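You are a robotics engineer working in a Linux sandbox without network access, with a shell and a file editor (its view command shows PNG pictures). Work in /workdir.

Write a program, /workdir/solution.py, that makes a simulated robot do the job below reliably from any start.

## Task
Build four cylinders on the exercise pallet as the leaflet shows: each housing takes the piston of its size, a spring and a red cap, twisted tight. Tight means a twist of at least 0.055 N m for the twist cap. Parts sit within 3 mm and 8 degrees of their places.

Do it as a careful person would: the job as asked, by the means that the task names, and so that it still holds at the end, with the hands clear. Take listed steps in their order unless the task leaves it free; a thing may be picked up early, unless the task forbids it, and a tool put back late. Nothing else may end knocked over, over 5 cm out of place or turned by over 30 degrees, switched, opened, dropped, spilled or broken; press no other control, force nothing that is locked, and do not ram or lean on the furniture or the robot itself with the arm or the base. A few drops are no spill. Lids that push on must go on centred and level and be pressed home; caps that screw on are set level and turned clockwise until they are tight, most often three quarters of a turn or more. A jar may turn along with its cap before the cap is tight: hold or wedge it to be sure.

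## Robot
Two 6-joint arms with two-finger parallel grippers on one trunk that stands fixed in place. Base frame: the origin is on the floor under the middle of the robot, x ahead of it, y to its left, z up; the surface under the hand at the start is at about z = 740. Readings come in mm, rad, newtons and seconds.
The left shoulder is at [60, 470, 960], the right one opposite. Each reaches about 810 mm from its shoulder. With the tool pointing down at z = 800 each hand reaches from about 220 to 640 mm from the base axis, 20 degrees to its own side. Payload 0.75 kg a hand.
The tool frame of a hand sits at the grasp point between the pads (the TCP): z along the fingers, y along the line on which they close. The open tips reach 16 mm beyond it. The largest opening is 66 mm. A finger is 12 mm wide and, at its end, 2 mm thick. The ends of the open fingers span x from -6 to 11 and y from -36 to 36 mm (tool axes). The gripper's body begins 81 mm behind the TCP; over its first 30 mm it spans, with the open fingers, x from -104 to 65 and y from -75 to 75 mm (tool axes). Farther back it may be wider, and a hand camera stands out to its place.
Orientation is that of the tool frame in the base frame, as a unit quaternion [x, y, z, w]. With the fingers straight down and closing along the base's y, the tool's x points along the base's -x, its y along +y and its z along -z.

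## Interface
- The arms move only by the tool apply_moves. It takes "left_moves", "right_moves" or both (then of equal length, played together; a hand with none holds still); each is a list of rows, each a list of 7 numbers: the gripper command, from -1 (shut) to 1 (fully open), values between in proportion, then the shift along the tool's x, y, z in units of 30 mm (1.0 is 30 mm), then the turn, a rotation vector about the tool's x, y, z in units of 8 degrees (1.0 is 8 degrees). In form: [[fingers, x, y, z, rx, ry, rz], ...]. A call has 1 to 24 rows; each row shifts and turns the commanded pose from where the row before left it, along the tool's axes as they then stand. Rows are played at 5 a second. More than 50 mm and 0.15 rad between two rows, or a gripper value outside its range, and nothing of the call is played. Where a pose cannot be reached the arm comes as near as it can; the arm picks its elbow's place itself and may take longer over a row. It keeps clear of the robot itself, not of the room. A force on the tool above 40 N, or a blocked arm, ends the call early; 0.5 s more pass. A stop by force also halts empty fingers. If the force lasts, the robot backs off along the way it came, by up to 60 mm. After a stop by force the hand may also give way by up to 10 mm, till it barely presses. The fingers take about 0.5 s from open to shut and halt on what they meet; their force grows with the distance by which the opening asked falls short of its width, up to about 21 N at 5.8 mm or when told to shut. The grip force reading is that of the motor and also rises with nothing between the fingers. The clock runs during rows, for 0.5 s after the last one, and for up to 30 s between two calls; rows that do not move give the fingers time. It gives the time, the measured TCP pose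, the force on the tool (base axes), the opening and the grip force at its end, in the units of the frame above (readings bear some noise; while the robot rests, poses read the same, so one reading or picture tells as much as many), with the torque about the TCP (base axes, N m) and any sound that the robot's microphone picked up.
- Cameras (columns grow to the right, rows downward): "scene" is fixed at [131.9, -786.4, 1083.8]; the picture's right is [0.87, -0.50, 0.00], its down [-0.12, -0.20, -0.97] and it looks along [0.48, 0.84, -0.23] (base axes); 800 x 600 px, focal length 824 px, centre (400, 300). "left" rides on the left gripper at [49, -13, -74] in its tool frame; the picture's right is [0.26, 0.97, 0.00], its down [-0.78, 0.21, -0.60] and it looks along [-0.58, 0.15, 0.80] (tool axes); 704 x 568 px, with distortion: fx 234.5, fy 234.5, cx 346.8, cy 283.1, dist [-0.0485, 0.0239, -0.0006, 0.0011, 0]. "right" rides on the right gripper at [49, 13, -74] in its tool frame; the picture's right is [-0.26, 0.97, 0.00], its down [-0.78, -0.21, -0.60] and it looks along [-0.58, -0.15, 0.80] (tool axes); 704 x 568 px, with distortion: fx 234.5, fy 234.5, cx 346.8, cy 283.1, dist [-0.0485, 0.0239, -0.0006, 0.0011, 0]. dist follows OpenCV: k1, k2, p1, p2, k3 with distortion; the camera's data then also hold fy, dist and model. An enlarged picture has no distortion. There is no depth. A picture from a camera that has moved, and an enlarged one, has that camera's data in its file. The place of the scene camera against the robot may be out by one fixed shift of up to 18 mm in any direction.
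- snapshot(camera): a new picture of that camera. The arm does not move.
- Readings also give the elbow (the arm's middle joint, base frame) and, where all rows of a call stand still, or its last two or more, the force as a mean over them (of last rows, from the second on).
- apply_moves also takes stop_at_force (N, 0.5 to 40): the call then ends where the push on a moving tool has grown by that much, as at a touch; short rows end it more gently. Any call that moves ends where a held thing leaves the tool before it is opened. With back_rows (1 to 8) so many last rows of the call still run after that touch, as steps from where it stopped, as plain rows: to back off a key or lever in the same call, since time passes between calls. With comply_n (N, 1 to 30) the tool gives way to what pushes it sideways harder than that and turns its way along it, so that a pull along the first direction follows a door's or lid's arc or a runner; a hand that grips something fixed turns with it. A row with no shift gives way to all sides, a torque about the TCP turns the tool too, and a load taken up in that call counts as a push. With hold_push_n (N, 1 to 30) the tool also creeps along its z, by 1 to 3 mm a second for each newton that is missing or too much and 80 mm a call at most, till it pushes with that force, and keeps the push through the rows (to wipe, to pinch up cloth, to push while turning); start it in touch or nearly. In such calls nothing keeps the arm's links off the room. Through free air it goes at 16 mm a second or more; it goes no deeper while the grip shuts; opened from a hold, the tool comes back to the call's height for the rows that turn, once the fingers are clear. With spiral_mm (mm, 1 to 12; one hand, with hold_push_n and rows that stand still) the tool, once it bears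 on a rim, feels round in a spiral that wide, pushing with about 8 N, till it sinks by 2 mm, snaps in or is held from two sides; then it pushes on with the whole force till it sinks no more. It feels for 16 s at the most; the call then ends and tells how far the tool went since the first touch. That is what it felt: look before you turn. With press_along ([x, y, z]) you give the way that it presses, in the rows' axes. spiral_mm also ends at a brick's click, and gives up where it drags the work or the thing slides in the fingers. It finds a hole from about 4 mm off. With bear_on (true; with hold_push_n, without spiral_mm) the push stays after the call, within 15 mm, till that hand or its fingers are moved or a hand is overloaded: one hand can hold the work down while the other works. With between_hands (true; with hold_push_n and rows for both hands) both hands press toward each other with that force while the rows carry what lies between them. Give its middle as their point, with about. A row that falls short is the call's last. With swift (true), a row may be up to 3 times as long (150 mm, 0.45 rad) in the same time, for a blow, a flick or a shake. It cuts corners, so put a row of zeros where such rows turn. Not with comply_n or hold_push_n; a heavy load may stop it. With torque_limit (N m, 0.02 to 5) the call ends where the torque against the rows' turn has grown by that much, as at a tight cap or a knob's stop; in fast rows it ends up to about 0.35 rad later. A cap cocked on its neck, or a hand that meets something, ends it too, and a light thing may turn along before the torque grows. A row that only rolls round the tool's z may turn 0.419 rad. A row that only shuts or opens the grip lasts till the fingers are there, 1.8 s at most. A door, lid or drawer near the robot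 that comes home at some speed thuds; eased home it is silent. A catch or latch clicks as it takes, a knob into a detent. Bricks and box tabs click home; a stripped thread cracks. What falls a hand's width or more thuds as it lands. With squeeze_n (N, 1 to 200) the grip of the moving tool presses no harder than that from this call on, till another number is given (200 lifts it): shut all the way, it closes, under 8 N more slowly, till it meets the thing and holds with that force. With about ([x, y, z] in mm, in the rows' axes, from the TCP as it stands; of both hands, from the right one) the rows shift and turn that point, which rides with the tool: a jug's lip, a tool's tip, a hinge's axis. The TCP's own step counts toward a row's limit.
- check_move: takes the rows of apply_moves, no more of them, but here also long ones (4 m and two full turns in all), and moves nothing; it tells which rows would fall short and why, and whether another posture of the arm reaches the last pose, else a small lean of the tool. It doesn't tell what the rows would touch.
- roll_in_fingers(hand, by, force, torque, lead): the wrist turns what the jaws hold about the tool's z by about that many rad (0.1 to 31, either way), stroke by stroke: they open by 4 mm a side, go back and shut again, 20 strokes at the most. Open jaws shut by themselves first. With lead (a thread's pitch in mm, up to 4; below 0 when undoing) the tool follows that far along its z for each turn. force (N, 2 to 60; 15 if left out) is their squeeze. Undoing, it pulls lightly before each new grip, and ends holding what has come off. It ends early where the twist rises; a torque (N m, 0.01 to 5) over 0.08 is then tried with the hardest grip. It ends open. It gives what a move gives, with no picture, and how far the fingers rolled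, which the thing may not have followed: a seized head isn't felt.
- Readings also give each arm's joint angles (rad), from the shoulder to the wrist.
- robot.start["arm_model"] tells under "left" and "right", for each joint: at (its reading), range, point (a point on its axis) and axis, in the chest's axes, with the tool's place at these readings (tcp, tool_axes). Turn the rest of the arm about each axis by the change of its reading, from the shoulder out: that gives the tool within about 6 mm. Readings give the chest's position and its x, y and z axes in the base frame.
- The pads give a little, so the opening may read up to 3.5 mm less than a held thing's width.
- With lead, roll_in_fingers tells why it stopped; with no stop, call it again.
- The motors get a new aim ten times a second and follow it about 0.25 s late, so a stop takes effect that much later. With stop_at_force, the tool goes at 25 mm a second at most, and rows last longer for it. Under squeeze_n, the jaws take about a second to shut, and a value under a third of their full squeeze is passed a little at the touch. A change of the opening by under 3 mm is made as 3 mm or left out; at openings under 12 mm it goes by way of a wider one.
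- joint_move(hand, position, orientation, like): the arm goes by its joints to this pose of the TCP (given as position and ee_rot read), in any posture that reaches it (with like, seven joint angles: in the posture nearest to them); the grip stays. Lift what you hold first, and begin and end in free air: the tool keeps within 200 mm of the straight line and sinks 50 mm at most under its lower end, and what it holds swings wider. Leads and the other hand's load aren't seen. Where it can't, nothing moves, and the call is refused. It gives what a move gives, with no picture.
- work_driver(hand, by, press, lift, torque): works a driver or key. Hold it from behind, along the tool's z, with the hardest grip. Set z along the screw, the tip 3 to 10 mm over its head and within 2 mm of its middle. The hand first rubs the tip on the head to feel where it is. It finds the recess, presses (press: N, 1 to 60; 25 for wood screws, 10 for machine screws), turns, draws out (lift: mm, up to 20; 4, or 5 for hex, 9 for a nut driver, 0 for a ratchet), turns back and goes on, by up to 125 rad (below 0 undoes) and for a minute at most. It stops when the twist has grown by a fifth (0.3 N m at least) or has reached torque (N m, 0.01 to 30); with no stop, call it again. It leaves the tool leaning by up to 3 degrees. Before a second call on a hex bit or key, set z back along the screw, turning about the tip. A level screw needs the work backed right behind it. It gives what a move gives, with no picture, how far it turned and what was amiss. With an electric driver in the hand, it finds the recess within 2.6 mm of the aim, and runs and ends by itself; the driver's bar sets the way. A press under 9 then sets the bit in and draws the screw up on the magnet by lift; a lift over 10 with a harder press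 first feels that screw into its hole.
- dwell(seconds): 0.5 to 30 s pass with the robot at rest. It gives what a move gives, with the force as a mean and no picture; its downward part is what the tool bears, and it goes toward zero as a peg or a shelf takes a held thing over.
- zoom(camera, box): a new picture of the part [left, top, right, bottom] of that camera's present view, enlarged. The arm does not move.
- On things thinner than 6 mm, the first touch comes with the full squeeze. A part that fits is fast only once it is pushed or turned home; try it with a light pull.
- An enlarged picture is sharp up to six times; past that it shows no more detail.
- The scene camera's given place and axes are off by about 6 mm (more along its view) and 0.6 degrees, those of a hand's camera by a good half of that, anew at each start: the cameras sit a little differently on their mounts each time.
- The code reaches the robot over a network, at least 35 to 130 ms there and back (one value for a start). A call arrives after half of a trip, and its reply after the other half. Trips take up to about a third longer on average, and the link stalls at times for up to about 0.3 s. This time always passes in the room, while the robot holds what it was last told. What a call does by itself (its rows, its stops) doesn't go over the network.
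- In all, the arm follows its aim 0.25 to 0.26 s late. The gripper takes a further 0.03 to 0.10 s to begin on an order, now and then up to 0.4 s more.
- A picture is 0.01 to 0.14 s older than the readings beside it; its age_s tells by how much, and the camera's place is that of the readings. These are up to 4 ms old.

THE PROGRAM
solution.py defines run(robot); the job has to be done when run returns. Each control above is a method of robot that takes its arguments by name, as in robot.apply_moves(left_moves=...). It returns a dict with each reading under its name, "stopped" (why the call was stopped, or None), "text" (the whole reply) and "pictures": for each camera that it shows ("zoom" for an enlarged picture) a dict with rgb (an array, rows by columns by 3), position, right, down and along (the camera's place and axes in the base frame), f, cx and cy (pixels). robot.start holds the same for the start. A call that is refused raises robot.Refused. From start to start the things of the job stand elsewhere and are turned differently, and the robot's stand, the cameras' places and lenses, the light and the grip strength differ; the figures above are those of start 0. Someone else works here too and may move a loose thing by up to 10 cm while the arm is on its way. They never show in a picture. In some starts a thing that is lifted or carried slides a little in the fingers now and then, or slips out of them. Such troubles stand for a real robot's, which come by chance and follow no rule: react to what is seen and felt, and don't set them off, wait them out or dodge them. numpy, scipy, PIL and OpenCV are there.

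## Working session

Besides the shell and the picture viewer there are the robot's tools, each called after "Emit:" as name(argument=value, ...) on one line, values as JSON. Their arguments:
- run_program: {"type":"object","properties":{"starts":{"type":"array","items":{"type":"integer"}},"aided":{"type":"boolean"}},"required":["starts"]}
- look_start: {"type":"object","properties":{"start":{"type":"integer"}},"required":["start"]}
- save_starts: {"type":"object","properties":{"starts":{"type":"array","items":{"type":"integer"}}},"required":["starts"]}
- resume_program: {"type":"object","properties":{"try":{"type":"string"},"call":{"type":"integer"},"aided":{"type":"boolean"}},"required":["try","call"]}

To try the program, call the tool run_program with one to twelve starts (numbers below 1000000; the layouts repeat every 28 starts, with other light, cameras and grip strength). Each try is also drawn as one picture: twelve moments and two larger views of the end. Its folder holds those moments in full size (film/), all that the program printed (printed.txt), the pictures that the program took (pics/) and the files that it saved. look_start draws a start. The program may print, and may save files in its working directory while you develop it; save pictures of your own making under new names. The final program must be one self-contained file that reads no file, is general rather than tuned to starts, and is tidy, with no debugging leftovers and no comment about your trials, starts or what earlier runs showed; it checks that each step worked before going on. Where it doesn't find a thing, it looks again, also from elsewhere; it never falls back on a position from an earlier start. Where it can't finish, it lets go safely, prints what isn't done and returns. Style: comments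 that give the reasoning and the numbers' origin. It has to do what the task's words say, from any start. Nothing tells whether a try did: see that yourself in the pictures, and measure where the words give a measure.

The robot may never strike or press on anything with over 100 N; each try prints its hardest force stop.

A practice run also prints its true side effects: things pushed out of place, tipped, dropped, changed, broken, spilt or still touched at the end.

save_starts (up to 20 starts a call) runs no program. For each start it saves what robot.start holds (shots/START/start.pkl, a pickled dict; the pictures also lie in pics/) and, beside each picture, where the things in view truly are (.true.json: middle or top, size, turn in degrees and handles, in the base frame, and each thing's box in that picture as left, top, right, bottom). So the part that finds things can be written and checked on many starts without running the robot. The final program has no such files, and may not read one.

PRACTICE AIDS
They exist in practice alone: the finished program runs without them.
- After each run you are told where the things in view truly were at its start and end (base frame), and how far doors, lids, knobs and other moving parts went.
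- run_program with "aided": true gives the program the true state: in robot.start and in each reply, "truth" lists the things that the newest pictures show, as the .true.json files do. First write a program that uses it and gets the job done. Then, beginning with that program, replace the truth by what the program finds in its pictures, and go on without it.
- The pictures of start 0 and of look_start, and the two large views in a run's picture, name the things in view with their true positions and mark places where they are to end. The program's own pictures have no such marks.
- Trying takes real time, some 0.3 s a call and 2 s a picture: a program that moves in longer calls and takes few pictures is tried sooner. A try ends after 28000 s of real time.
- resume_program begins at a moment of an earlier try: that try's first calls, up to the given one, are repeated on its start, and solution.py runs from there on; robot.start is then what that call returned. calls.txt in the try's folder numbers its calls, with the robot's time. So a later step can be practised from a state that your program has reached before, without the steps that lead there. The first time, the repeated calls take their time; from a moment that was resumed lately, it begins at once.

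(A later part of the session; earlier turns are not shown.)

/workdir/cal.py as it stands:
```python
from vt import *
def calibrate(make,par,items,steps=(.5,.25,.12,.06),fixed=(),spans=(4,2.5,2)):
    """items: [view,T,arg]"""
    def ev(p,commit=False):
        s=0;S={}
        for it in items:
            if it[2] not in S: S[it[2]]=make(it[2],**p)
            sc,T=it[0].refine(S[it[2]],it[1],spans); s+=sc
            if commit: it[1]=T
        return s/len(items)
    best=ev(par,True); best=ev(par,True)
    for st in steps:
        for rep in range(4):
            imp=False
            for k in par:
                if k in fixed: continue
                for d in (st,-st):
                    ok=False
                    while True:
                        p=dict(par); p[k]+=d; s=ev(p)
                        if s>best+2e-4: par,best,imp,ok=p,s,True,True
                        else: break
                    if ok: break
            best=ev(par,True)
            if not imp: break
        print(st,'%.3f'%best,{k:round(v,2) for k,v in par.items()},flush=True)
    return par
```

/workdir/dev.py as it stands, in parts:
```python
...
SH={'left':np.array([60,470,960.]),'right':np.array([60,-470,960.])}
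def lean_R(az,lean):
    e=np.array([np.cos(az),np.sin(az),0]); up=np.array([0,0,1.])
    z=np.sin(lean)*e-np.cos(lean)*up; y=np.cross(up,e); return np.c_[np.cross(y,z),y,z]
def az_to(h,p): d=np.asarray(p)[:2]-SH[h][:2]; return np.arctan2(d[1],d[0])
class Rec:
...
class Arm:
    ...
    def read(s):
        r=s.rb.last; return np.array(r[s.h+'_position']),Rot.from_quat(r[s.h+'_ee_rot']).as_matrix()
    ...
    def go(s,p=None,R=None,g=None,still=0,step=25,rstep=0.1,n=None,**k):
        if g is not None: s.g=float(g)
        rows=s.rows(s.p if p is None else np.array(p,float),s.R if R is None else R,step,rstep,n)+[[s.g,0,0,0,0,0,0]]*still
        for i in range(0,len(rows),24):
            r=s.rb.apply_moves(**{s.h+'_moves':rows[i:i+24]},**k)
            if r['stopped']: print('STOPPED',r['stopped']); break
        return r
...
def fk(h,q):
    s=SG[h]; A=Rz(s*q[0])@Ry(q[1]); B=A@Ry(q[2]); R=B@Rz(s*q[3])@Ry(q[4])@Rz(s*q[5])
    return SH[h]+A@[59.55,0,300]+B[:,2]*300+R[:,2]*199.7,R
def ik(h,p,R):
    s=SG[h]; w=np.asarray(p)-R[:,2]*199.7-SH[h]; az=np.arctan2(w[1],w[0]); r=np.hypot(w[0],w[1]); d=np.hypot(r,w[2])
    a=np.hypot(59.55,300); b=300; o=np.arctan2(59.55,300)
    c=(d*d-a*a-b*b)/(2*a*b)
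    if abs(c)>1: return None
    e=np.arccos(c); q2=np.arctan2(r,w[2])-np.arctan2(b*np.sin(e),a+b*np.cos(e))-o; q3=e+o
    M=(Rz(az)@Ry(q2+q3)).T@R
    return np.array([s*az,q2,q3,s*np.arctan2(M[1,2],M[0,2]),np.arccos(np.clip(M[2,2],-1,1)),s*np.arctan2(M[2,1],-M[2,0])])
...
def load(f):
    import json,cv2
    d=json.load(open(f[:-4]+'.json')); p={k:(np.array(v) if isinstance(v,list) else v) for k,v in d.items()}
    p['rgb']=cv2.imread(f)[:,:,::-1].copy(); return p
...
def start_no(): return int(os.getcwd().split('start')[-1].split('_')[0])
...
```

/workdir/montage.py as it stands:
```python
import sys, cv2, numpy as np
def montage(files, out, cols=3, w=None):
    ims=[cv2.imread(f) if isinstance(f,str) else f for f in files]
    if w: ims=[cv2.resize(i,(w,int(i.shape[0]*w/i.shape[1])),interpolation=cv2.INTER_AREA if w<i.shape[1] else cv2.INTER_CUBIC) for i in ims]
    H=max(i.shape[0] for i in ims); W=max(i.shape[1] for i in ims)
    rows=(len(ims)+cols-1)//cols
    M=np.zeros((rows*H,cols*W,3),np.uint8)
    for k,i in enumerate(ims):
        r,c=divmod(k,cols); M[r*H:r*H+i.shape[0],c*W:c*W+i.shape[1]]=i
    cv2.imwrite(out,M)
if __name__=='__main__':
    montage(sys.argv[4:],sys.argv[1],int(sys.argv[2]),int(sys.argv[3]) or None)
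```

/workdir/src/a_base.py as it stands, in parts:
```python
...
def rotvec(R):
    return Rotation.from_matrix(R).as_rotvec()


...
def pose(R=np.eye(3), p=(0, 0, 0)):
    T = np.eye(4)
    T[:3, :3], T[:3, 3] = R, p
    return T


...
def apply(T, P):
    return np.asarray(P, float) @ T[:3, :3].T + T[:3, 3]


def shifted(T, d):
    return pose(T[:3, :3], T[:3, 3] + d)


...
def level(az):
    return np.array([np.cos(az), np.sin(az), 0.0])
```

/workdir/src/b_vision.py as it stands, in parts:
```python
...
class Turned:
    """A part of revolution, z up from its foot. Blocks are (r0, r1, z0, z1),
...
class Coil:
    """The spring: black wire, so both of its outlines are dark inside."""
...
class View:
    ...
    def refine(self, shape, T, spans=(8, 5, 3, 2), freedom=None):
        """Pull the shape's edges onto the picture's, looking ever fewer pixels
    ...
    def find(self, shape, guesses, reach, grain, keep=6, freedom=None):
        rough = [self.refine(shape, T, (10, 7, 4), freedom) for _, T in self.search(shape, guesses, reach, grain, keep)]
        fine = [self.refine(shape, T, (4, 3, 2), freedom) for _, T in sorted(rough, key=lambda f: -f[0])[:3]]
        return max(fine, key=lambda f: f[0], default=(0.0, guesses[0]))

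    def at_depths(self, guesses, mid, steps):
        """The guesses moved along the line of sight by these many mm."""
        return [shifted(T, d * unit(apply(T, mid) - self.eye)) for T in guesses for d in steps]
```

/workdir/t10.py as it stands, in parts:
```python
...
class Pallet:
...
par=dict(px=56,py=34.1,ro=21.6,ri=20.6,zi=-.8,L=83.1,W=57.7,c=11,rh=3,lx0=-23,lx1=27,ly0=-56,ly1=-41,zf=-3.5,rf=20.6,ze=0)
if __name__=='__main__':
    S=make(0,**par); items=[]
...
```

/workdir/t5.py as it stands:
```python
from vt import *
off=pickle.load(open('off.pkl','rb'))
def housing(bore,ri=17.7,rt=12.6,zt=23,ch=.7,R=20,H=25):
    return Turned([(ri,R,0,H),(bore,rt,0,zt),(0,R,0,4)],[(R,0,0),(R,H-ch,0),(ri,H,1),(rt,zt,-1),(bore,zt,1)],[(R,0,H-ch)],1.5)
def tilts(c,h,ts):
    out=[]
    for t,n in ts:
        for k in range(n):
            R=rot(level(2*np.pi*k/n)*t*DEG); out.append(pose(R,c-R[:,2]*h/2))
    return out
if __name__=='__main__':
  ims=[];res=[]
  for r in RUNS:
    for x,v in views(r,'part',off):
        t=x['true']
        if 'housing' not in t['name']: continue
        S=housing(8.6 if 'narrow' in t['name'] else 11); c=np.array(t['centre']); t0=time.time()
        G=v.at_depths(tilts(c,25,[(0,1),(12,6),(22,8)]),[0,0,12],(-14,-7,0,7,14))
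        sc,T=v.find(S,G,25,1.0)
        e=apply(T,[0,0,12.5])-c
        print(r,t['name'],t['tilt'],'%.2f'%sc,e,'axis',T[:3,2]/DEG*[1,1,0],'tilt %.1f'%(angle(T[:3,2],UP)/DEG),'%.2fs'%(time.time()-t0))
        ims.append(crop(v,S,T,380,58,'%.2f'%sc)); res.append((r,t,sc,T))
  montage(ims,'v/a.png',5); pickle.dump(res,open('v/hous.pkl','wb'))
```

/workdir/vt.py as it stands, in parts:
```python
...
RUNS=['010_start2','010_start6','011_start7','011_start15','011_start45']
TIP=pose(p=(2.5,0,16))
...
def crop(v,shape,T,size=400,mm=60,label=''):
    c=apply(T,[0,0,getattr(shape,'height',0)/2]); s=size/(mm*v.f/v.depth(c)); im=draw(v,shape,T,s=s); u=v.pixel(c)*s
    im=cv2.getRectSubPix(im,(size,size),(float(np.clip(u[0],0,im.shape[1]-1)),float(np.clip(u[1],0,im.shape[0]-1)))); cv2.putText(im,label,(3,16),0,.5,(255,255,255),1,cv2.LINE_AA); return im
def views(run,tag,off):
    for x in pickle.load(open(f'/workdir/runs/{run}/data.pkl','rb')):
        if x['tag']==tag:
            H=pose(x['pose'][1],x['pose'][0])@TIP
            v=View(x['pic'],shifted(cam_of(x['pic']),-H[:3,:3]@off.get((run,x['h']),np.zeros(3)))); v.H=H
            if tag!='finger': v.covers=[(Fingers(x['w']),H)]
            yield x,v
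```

View /workdir/v/b.png

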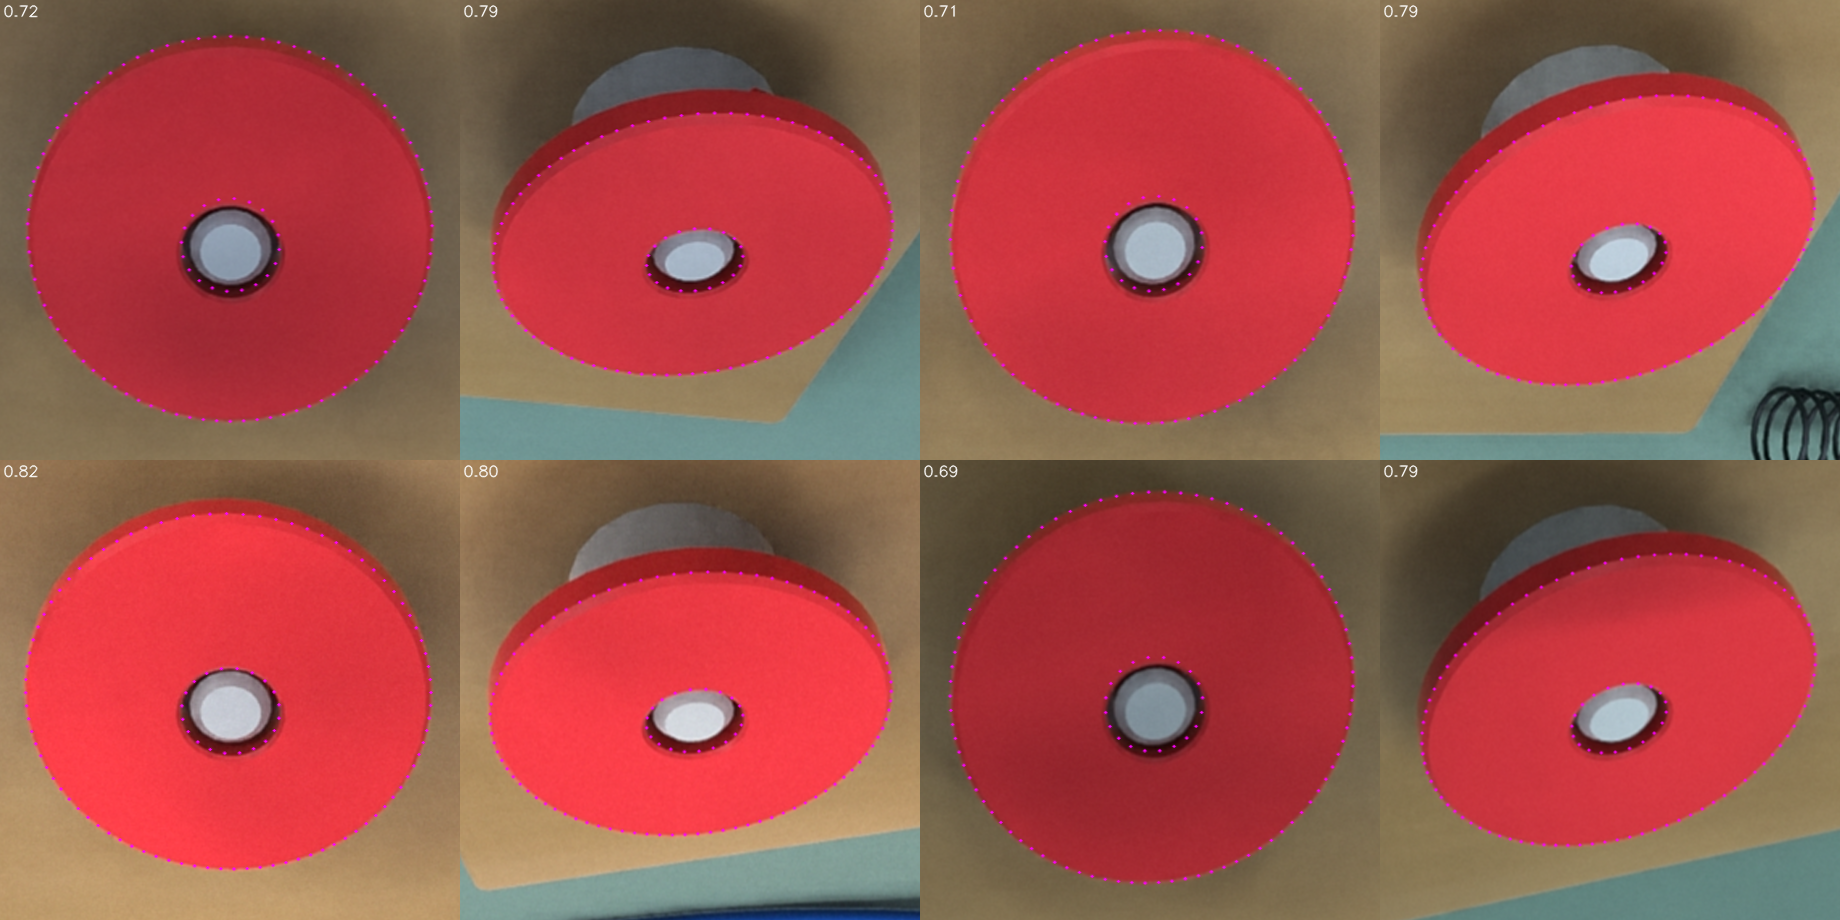

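View /workdir/v/c.png

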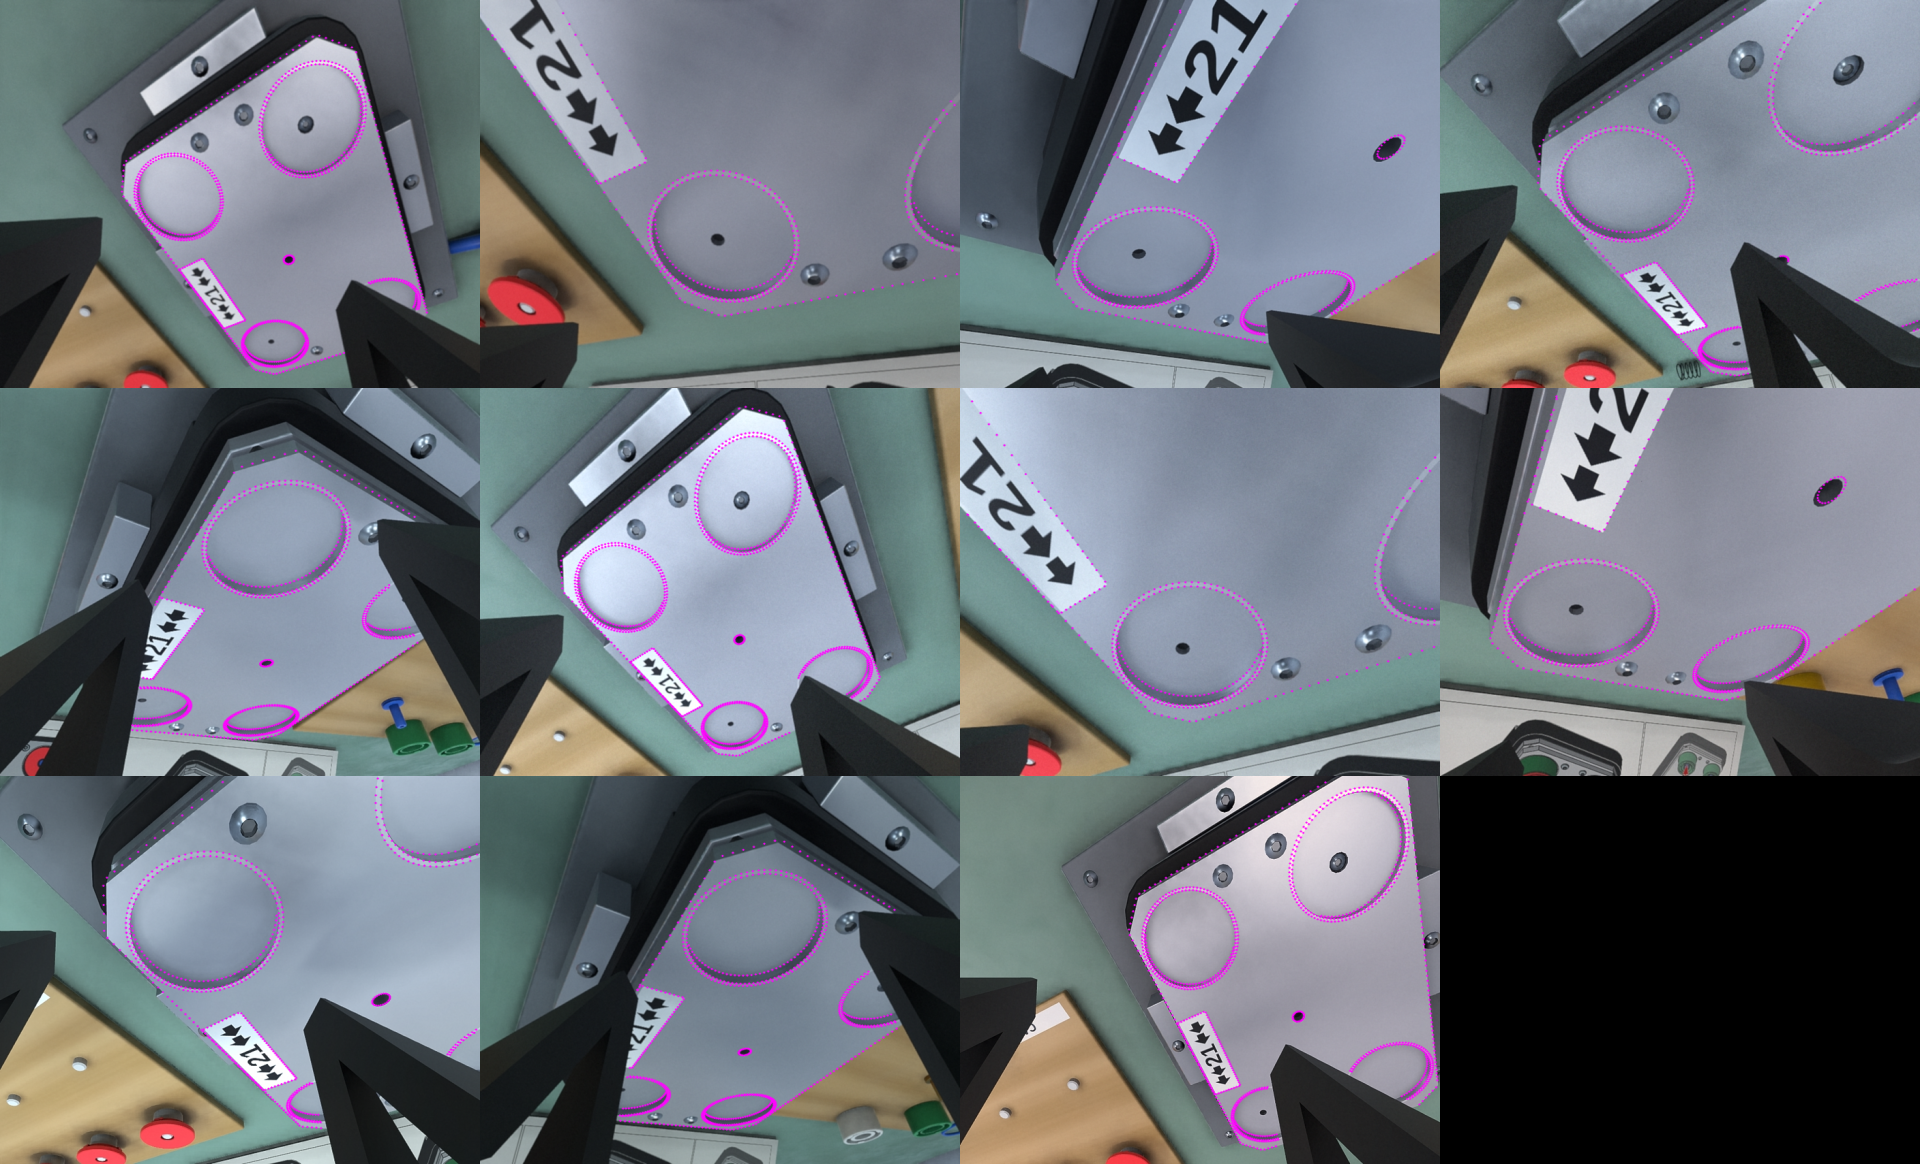

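```bash
cd /workdir
cat > t9.py <<'EOF'
from cal import *
from t5 import tilts
off=pickle.load(open('off.pkl','rb'))
def make(a,R,H,z0,ch,rh,zh):
    return Turned([(rh,R,z0,H-ch),(rh+.3,R-ch,z0,H),(rh,14,0,H-ch)],[(R,z0,0),(R,H-ch,0),(rh,zh,1)],[(R,z0,H-ch)],1.5)
par=dict(R=20,H=8,z0=4.,ch=.8,rh=5,zh=7.4)
items=[];ims=[]
for r in RUNS:
    for x,v in views(r,'part',off):
        t=x['true']
        if 'cap' not in t['name']: continue
        S=make(0,**par); c=np.array(t['centre']); t0=time.time()
        G=v.at_depths(tilts(c,8,[(0,1),(6,4)]),[0,0,8],(-12,-6,0,6,12))
        sc,T=v.find(S,G,25,1)
        items.append([v,T,0])
par=calibrate(make,par,items,fixed=('H','R','ch'),steps=(.25,.1))
montage([crop(v,make(a,**par),T,460,48,'%.2f'%v.refine(make(a,**par),T,(2,))[0]) for v,T,a in items[:8]],'v/b.png',4)
for v,T,a in items: print(apply(T,[0,0,4.]),T[:3,2]/DEG)
EOF
python3 t9.py
cat > t11.py <<'EOF'
# gather observations in hand frame
from cal import *
from t5 import tilts
import t10
off=pickle.load(open('off.pkl','rb'))
PAL=t10.Pallet(px=56,py=34.1,ro=21.75,ri=20.7,zi=0,L=83.1,W=57.2,c=11,rh=2.75,lx0=-22.65,lx1=28,ly0=-57.1,ly1=-41.1,zf=-3.85,rf=20.6,ze=0)
def hous(b): return Turned([(17.35,20,.65,24.15),(17.35,19.4,0,25),(b,12.3,0,24),(0,20,.65,4)],[(20,.65,0),(20,24.15,0),(19.4,25,0),(17.35,25,1),(12.3,24,-1),(b,24,1)],[(20,.65,24.15)],1.5)
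def pist(r): return Turned([(0,r,.5,3.95),(0,4.27,0,23.8),(0,3.7,0,24.4)],[(r,.5,0),(r,3.95,0),(4.27,23.8,0),(1.9,24.4,1),(4.27,3.95,0)],[(r,.5,3.95),(4.27,3.95,23.8)],.9)
SHP={'wide housing':hous(10.8),'narrow housing':hous(8.5),'wide piston':pist(9.75),'narrow piston':pist(7.8),'piston spring':Coil(6.55,.45,17.45,5.47,.72,.8)}
if __name__=='__main__':
  obs=[]
  for r in RUNS:
    for x,v in views(r,'pallet',off):
        c=np.array([520,35,793.]) if r!=RUNS[4] else np.array([525,75,793.])
        G=[pose(rot(level(a)*t*DEG)@rot(UP*y*DEG),c+UP*dz) for y in (-6,-3,0,3,6) for dz in (-6,0,6) for a,t in ((0,0),(0,4),(2.1,4),(4.2,4))]
        sc,T=v.find(PAL,G,35,1.2,keep=8)
        if sc>.6: obs.append((r,x['h'],'pallet',v.H,inv(v.H)@T,None,sc))
    for x,v in views(r,'part',off):
        t=x['true']; S=SHP.get(t['name']); c=np.array(t['centre'])
        if S is None: continue
        G=tilts(c,S.height,[(0,1),(5,4)] if t['tilt']<2 else [(t['tilt'],24)])
        if 'spring' in t['name']: G=[T@pose(rot(UP*a)) for T in G for a in np.arange(6)*np.pi/3]
        sc,T=v.find(S,v.at_depths(G,[0,0,S.height/2],(-12,-6,0,6,12)),25,.7)
        if sc>.58: obs.append((r,x['h'],t['name'],v.H,inv(v.H)@T@pose(p=(0,0,S.height/2)),t,sc))
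  pickle.dump(obs,open('v/obs.pkl','wb')); print(len(obs))
EOF
python3 t11.py
cat > t12.py <<'EOF'
from vt import *
import dev
from scipy.optimize import least_squares
obs=pickle.load(open('v/obs.pkl','rb'))
def model(h,H,p,mode):
    T=H@inv(TIP); q=dev.ik(h,T[:3,3],T[:3,:3]); dq=np.zeros(6)
    if 'j' in mode: dq+=p[:6]*DEG
    if 'g' in mode:
        r=np.hypot(*(T[:2,3]-dev.SH[h][:2])); dq[1]+=p[12]*DEG*(r-500)/200; dq[2]+=p[13]*DEG*np.sin(q[1]+q[2]); dq[4]+=p[14]*DEG*np.sin(q[1]+q[2]+q[4])
    P,R=dev.fk(h,q+dq); T=pose(R,P)
    if 'r' in mode: T=T@pose(rot(p[6:9]*DEG))
    if 't' in mode: T=T@pose(p=p[9:12])
    if 'b' in mode: T=shifted(T,p[15:18])
    return T@TIP
def res(p,os,mode,show=False):
    out=[]
    for r,h,n,H,X,t,sc in os:
        T=model(h,H,p[:18] if h=='left' else p[18:36],mode)@X
        if t is None:
            Pl=pose(rot(UP*p[39]*DEG),p[36:39]+[520,35,792]); a=apply(inv(T),(model(h,H,p[:18] if h=='left' else p[18:36],mode))[:3,3])
            e=np.r_[apply(T,a)-apply(Pl,a),rotvec(T[:3,:3]@Pl[:3,:3].T)/DEG*3]
        else:
            c=np.array(t['centre'],float)
            if t['tilt']<2: c[2]=(748 if t['foot_top_z'][0]>745 else 740)+{'ing':8.7,'ton':12.2}[n[-3:]]+3.8*('hous' in n)
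            e=np.r_[(T[:3,3]-c)*.7,(T[:2,2]/DEG*2 if t['tilt']<2 else [0,0])]
        if show: print('   ',h,n,e)
        out.append(e)
    return np.r_[np.concatenate(out),p*.05]
for mode in ('r','rt','rtb','j','jr','jrt','jrtg','jrtb','jrtbg'):
    o=[]
    for r in RUNS:
        os=[x for x in obs if x[0]==r]
        s=least_squares(res,np.zeros(40),args=(os,mode),loss='soft_l1'); o.append(np.sqrt(np.mean(s.fun[:-40]**2)))
        if mode in('jrt','j'): print('  ',s.x[:12],s.x[18:30],s.x[36:])
        if mode=='jrt' and r==RUNS[1]: res(s.x,os,mode,True)
    print(mode,np.array(o))
EOF
python3 t12.py
```

```text
0.25 0.825 {'R': 20, 'H': 8, 'z0': 4.5, 'ch': 0.8, 'rh': 5, 'zh': 7.4}
0.1 0.837 {'R': 20, 'H': 8, 'z0': 4.4, 'ch': 0.8, 'rh': 4.9, 'zh': 7.4}
[ 598.32 -271.49  762.96] [-1.26 -0.8  57.28]
[ 600.58 -132.22  766.01] [-1.37 -1.14 57.27]
[ 611.44 -264.28  760.73] [-2.41  3.33 57.15]
[ 606.75 -116.62  762.55] [-2.99  2.47 57.16]
[ 624.86 -209.19  760.69] [ 2.72  0.96 57.22]
[ 627.58 -346.26  756.55] [ 2.45  0.46 57.24]
[ 608.02 -191.2   760.45] [-3.    3.95 57.08]
[ 606.32 -321.02  763.32] [-2.03  2.96 57.18]
[ 609.9  -213.67  762.8 ] [ 0.8  -1.58 57.27]
[610.97 -76.25 763.09] [ 1.02 -1.78 57.26]
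105
r [1.44 2.28 2.52 2.73 2.59]
rt [0.86 1.05 1.35 1.69 1.31]
rtb [0.75 0.86 1.19 1.59 0.89]
   [-0.79 -0.23  0.44  2.5  -0.29  1.27  0.   -0.   -0.    0.    0.    0.  ] [-0.14  0.52 -0.79 -0.39  1.63 -0.38  0.    0.    0.    0.   -0.    0.  ] [-0.57 -1.27  0.82 -0.23]
   [ 0.3   0.49 -0.83 -1.38  1.67  3.03 -0.    0.   -0.    0.    0.    0.  ] [-1.58 -0.3   0.39  3.72  0.74  0.16  0.   -0.    0.    0.   -0.    0.  ] [-1.97  0.67  1.56 -0.09]
   [ 1.54  0.19 -0.27 -4.83  0.38  0.62 -0.   -0.    0.   -0.    0.    0.  ] [ 0.83 -1.4   2.74 -0.85 -4.09  0.98  0.   -0.    0.    0.    0.   -0.  ] [1.2  2.61 2.65 0.18]
   [ 1.44  0.01  0.34 -4.18 -0.68  1.06  0.    0.    0.   -0.    0.    0.  ] [-1.87 -0.14 -0.07  4.62  1.04 -0.75 -0.   -0.    0.    0.   -0.    0.  ] [-0.18  1.49  2.25 -0.4 ]
   [-1.95  1.38 -2.64  3.99  4.76  4.01 -0.   -0.    0.   -0.   -0.   -0.  ] [ 0.45 -0.05  0.41 -1.47 -0.33 -1.69 -0.   -0.    0.   -0.   -0.   -0.  ] [-1.59 49.06  0.24  0.95]
j [0.52 0.52 0.72 0.53 3.04]
jr [0.44 0.5  0.51 0.47 1.09]
   [-0.59 -0.3   0.13  2.19  1.7   0.72  0.33 -1.78 -0.73 -4.02  1.72  1.75] [-0.32  0.42 -0.48 -0.84  1.73 -0.07 -0.37 -0.29 -0.07 -2.38  3.41 -0.16] [-0.48 -0.58  0.95 -0.39]
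   [ 0.23  0.13 -0.38 -1.26  1.66  1.49 -0.1  -0.02 -1.49 -1.66 -0.83  1.47] [-1.38 -0.08 -0.29  3.7   0.64  0.15  0.07  0.53  0.15  3.83 -2.86  0.06] [-1.99 -0.16  1.73 -0.02]
    left pallet [ 0.07  0.14 -0.38 -0.19  0.58  0.3 ]
    left pallet [ 0.56 -0.84 -0.58 -0.28  0.23 -0.31]
    left pallet [ 0.22 -0.64 -0.13 -0.27  0.15 -0.1 ]
    left pallet [-0.46  0.    0.14 -0.   -0.14  0.08]
    left pallet [-0.85  0.2   0.8   0.45 -0.36  0.33]
    right pallet [ 0.37 -0.18  0.06  0.49  0.55 -0.03]
    right pallet [0.58 0.94 0.05 0.2  0.18 0.46]
    right pallet [ 0.5   0.57 -0.08  0.26  0.15  0.06]
    right pallet [-0.49 -0.12  0.19 -0.31 -0.17 -0.24]
    right pallet [-0.7  -0.04  0.01 -0.23 -0.06 -0.3 ]
    left narrow housing [ 0.15 -0.31  0.49  0.07 -0.09]
    left narrow piston [-0.8  -0.71 -0.3   0.    0.  ]
    left wide housing [0.27 0.44 0.3  0.1  0.03]
    left wide housing [-0.72  1.17 -0.34  0.66 -0.16]
    left wide housing [ 0.11  0.33  0.27 -0.11 -0.18]
    left wide piston [-0.42  0.9   0.46  0.    0.  ]
    left wide piston [ 0.26 -0.4  -0.04 -0.24  0.07]
    left wide piston [-0.83  0.79 -0.29 -1.01  0.12]
    right piston spring [-0.71  0.09 -0.47  0.    0.  ]
    right piston spring [ 0.26 -0.06  0.18  0.    0.  ]
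    right piston spring [-1.46 -1.51 -0.08 -0.58  0.71]
   [ 0.91 -0.01  0.07 -4.24 -4.34  0.02 -0.49  4.7  -0.03 14.31 -6.16  1.09] [ 1.02 -0.96  1.59  0.03 -3.37  0.16  0.64 -0.11  0.16  4.29 -4.08 -0.33] [0.23 1.39 2.38 0.48]
   [ 1.   -0.2   0.47 -3.77 -4.86  0.35 -0.38  4.27 -0.35 14.5  -4.06  1.77] [-1.79 -0.03 -0.45  4.72  1.97 -0.48  0.04 -0.69 -0.47 -0.7  -1.25  0.15] [-0.75  1.03  2.23 -0.15]
   [-1.64  0.96 -2.23  2.26 -0.33  2.26  1.37  5.54 -2.27 15.05 -1.48  2.95] [-0.07  0.41 -0.84 -1.63  1.76 -0.8  -0.09 -1.44 -0.8  -0.42  4.74 -0.27] [-0.66 46.67  0.4   0.43]
jrt [0.41 0.45 0.44 0.42 0.75]
jrtg [0.38 0.43 0.42 0.4  0.69]
jrtb [0.34 0.28 0.29 0.36 0.43]
jrtbg [0.33 0.28 0.26 0.35 0.39]
```

```bash
cd /workdir
cat kin_t.py; ls runs; head -c 1500 runs/003*/printed.txt; head -20 runs/010_start2/calls.txt | cut -c1-200
```

```text
from dev import *
import pickle
log=pickle.load(open('runs/005_start3/log.pkl','rb'))
st=log[0][2]; m=st['arm_model']['left']
J=[0,1,3,4,5,6]
# zero-config model
at=np.array(m['at'])[J]; pts=np.array(m['point'])[J]; ax=np.array(m['axis'])[J]; ax/=np.linalg.norm(ax,axis=1)[:,None]
def fk(q):
    R=np.eye(3); t=np.zeros(3); P=[];A=[]
    for i in range(6):
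        P.append(R@pts[i]+t); A.append(R@ax[i])
        Ri=rotv(ax[i]*(q[i]-at[i])); t=t+R@(pts[i]-Ri@pts[i]); R=R@Ri
    return R@np.array(m['tcp'])+t+[0,0,960], R@np.array(m['tool_axes']).T, np.array(P), np.array(A)
p,R,P,A=fk(np.zeros(6)); np.set_printoptions(precision=4); print(p,R,P,A,sep='\n')
for s in (0,5,9):
  for h in('left','right'):
    m=pickle.load(open(f'shots/{s}/start.pkl','rb'))['arm_model'][h]
    at=np.array(m['at'])[J]; pts=np.array(m['point'])[J]; ax=np.array(m['axis'])[J]; ax/=np.linalg.norm(ax,axis=1)[:,None]
    p,R,P,A=fk(np.zeros(6)); print(s,h,p,P[2],P[4],np.round(A).tolist(), np.round(R,3).tolist())
m=st['arm_model']['left'];at=np.array(m['at'])[J]; pts=np.array(m['point'])[J]; ax=np.array(m['axis'])[J]; ax/=np.linalg.norm(ax,axis=1)[:,None]
for n,k,r in log[::4]:
    if 'left_position' in r:
        p,R,P,A=fk(np.array(r['left_joint angles'])[J]); print(p-r['left_position'],np.degrees(logr(R@Rot.from_quat(r['left_ee_rot']).as_matrix().T)),P[2]+[0,0,960]-r['left_elbow'],r['left_elbow'])
003_start0
004_start4
005_start3
006_start4
007_start0
008_start4
009_start4
010_start15
010_start2
010_start6
010_start7
011_start15
011_start45
011_start7
['Refused', 'start']
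dict_keys(['stopped', 'text', 'time_s', 'left_position', 'left_ee_rot', 'left_force', 'left_ft_torque', 'left_width', 'left_gripper_force', 'left_joint angles', 'left_elbow', 'right_position', 'right_ee_rot', 'right_force', 'right_ft_torque', 'right_width', 'right_gripper_force', 'right_joint angles', 'right_elbow', 'chest position', 'chest axes', 'truth', 'pictures', 'arm_model'])
[{'name': 'narrow housing', 'centre': [678.0, 380.0, 757.0], 'size': [40.0, 40.0, 25.0], 'yaw': -113.0, 'tilt': 16, 'foot_top_z': [738.0, 777.0]}, {'name': 'narrow piston', 'centre': [486.0, 362.0, 760.0], 'size': [16.0, 16.0, 24.0], 'yaw': -126.0, 'tilt': 0, 'foot_top_z': [748.0, 772.0]}, {'name': 'piston spring', 'centre': [691.0, -351.0, 747.0], 'size': [14.0, 14.0, 17.0], 'yaw': -92.0, 'tilt': 90, 'foot_top_z': [740.0, 755.0]}, {'name': 'wide housing', 'centre': [556.0, 338.0, 760.0], 'size': [40.0, 40.0, 25.0], 'yaw': -47.0, 'tilt': 0, 'foot_top_z': [748.0, 773.0]}, {'name': 'wide piston', 'centre': [480.0, 419.0, 760.0], 'size': [20.0, 19.0, 24.0], 'yaw': 178.0, 'tilt': 0, 'foot_top_z': [748.0, 772.0]}, {'name': 'piston spring', 'centre': [562.0, -361.0, 756.0], 'size': [14.0, 14.0, 17.0], 'yaw': 169.0, 'tilt': 0, 'foot_top_z': [748.0, 765.0]}, {'name': 'wide housing', 'centre': [634.0, 450.0, 758.0], 'size': [40.0, 40.0, 25.0], 'yaw': -96.0, 'tilt': 18, 'foot_top_z': [739.0, 776.0]}, {'name': 'wide piston', 'centre': [469.0, 323.0, 760.0], 'size': [20.0, 19.0, 24.0], 'ya1 2.8 s apply_moves
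2 4.5 s apply_moves
3 6.0 s apply_moves
4 7.8 s apply_moves
5 8.0 s zoom
6 10.1 s apply_moves
7 10.2 s zoom
8 12.2 s apply_moves
9 12.4 s zoom
10 14.4 s apply_moves
11 14.6 s zoom
12 16.3 s apply_moves
13 19.4 s apply_moves
14 19.5 s snapshot
15 22.0 s apply_moves
16 22.1 s snapshot
17 25.4 s apply_moves
18 25.5 s zoom
19 27.6 s apply_moves
20 27.8 s zoom
```

```bash
cd /workdir && cat > solution.py <<'EOF'
import sys,os; sys.path.insert(0,'/workdir')
from dev import *
def run(robot):
    rb=Rec(robot); L=Arm(rb,'left'); data=[]
    rng=np.random.default_rng(start_no())
    def rec(tag): data.append((tag,L.p.copy(),L.R.copy(),*L.read(),rb.last['left_joint angles'],rb.last['time_s'],rb.last['left_force'],rb.last['left_ft_torque']))
    for P,l in (([465,70,860],10),([576,1,860],40),([480,380,820],0)):
        P=np.array(P,float); R=lean_R(az_to('left',P),np.radians(l)); L.go(P+[0,0,60],R); L.go(P,R,still=3); rec('start')
        q=ik('left',P,R)
        # slow ramps of single joints, both ways
        for j,(st,n) in enumerate(((.001,14),(.003,20),(.002,20),(.002,12),(.002,12),(.002,12))):
            if l!=40 and j not in (1,2): continue
            for s in (1,-1):
                for i in range(n):
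                    q[j]+=s*st; L.go(*fk('left',q),n=1); rec('j%d'%j)
        for i in range(25):
            q=ik('left',P,R)+rng.normal(size=6)*[.005,.02,.012,.01,.01,.01]; L.go(*fk('left',q),n=1); rec('rand'); L.go(still=1); rec('wait')
    pickle.dump(data,open('ctl.pkl','wb')); print(rb.last['text'])
EOF
```

```text
(no output)
```

Emit:
run_program(starts=[0])

```text
start 0: the program ran to its end; ended at 402 s after 496 calls; force stops 0; side effects: none; picture: runs/012_start0/film.png
truly, at the start (base frame, mm): narrow housing middle [678.0, 380.0, 757.0], turned -113.0 degrees; narrow piston middle [486.0, 362.0, 760.0], turned -126.0 degrees; piston spring middle [691.0, -351.0, 747.0], turned -92.0 degrees; wide housing middle [556.0, 338.0, 760.0], turned -47.0 degrees; wide piston middle [480.0, 419.0, 760.0], turned 178.0 degrees; piston spring middle [562.0, -361.0, 756.0], turned 169.0 degrees; wide housing middle [634.0, 450.0, 758.0], turned -96.0 degrees; wide piston middle [469.0, 323.0, 760.0], turned 77.0 degrees; piston spring middle [407.0, -256.0, 748.0], turned -173.0 degrees; wide housing middle [525.0, 189.0, 760.0], turned -11.0 degrees; wide piston middle [656.0, 317.0, 760.0], turned -78.0 degrees; piston spring middle [513.0, -225.0, 756.0], turned 100.0 degrees; twist cap middle [611.0, -140.0, 762.0], turned -89.0 degrees; twist cap middle [611.0, -210.0, 762.0], turned -64.0 degrees; twist cap middle [612.0, -279.0, 762.0], turned -39.0 degrees; twist cap middle [613.0, -349.0, 762.0], turned -14.0 degrees
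truly, at the end (base frame, mm): narrow housing middle [678.0, 380.0, 757.0], turned -113.0 degrees; narrow piston middle [486.0, 362.0, 760.0], turned -126.0 degrees; piston spring middle [691.0, -351.0, 747.0], turned -92.0 degrees; wide housing middle [556.0, 338.0, 760.0], turned -47.0 degrees; wide piston middle [522.0, 385.0, 760.0], turned -172.0 degrees; piston spring middle [562.0, -361.0, 756.0], turned 169.0 degrees; wide housing middle [634.0, 450.0, 758.0], turned -96.0 degrees; wide piston middle [469.0, 323.0, 760.0], turned 77.0 degrees; piston spring middle [407.0, -256.0, 748.0], turned -173.0 degrees; wide housing middle [525.0, 189.0, 760.0], turned -11.0 degrees; wide piston middle [656.0, 317.0, 760.0], turned -78.0 degrees; piston spring middle [513.0, -225.0, 756.0], turned 100.0 degrees; twist cap middle [611.0, -140.0, 762.0], turned -89.0 degrees; twist cap middle [611.0, -210.0, 762.0], turned -64.0 degrees; twist cap middle [612.0, -279.0, 762.0], turned -39.0 degrees; twist cap middle [613.0, -349.0, 762.0], turned -14.0 degrees
time_s: 402.4
left_position: [475.2, 377.3, 812.4]
left_ee_rot: [0.104, 0.994, -0.005, -0.013]
left_force: [-4.5, 1.1, 1.0]
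left_mean force: [-4.54, 0.83, 1.38]
left_ft_torque: [-0.04, 0.09, 0.03]
left_width: 66.0
left_gripper_force: 0.1
left_joint angles: [0.215, 0.49, 0.0, 1.742, 0.014, 0.935, -0.005]
left_elbow: [249.0, 429.0, 1197.1]
right_position: [349.6, -43.8, 977.2]
right_ee_rot: [-0.002, 1.0, -0.006, -0.006]
right_force: [-0.5, -0.5, 0.4]
right_mean force: [0.16, -0.07, -0.25]
right_ft_torque: [0.02, -0.03, 0.02]
right_width: 66.0
right_gripper_force: 0.0
right_joint angles: [0.972, 0.6, 0.0, 0.96, 0.003, 1.597, 0.969]
right_elbow: [183.0, -289.2, 1173.9]
left joints allow a turn about the tool's z of: [2.967, -2.967]
chest position: [0.1, 0.0, 959.8]
chest axes: [[1.0, 0.0, 0.0], [0.0, 1.0, 0.0], [0.0, 0.0, 1.0]]
```

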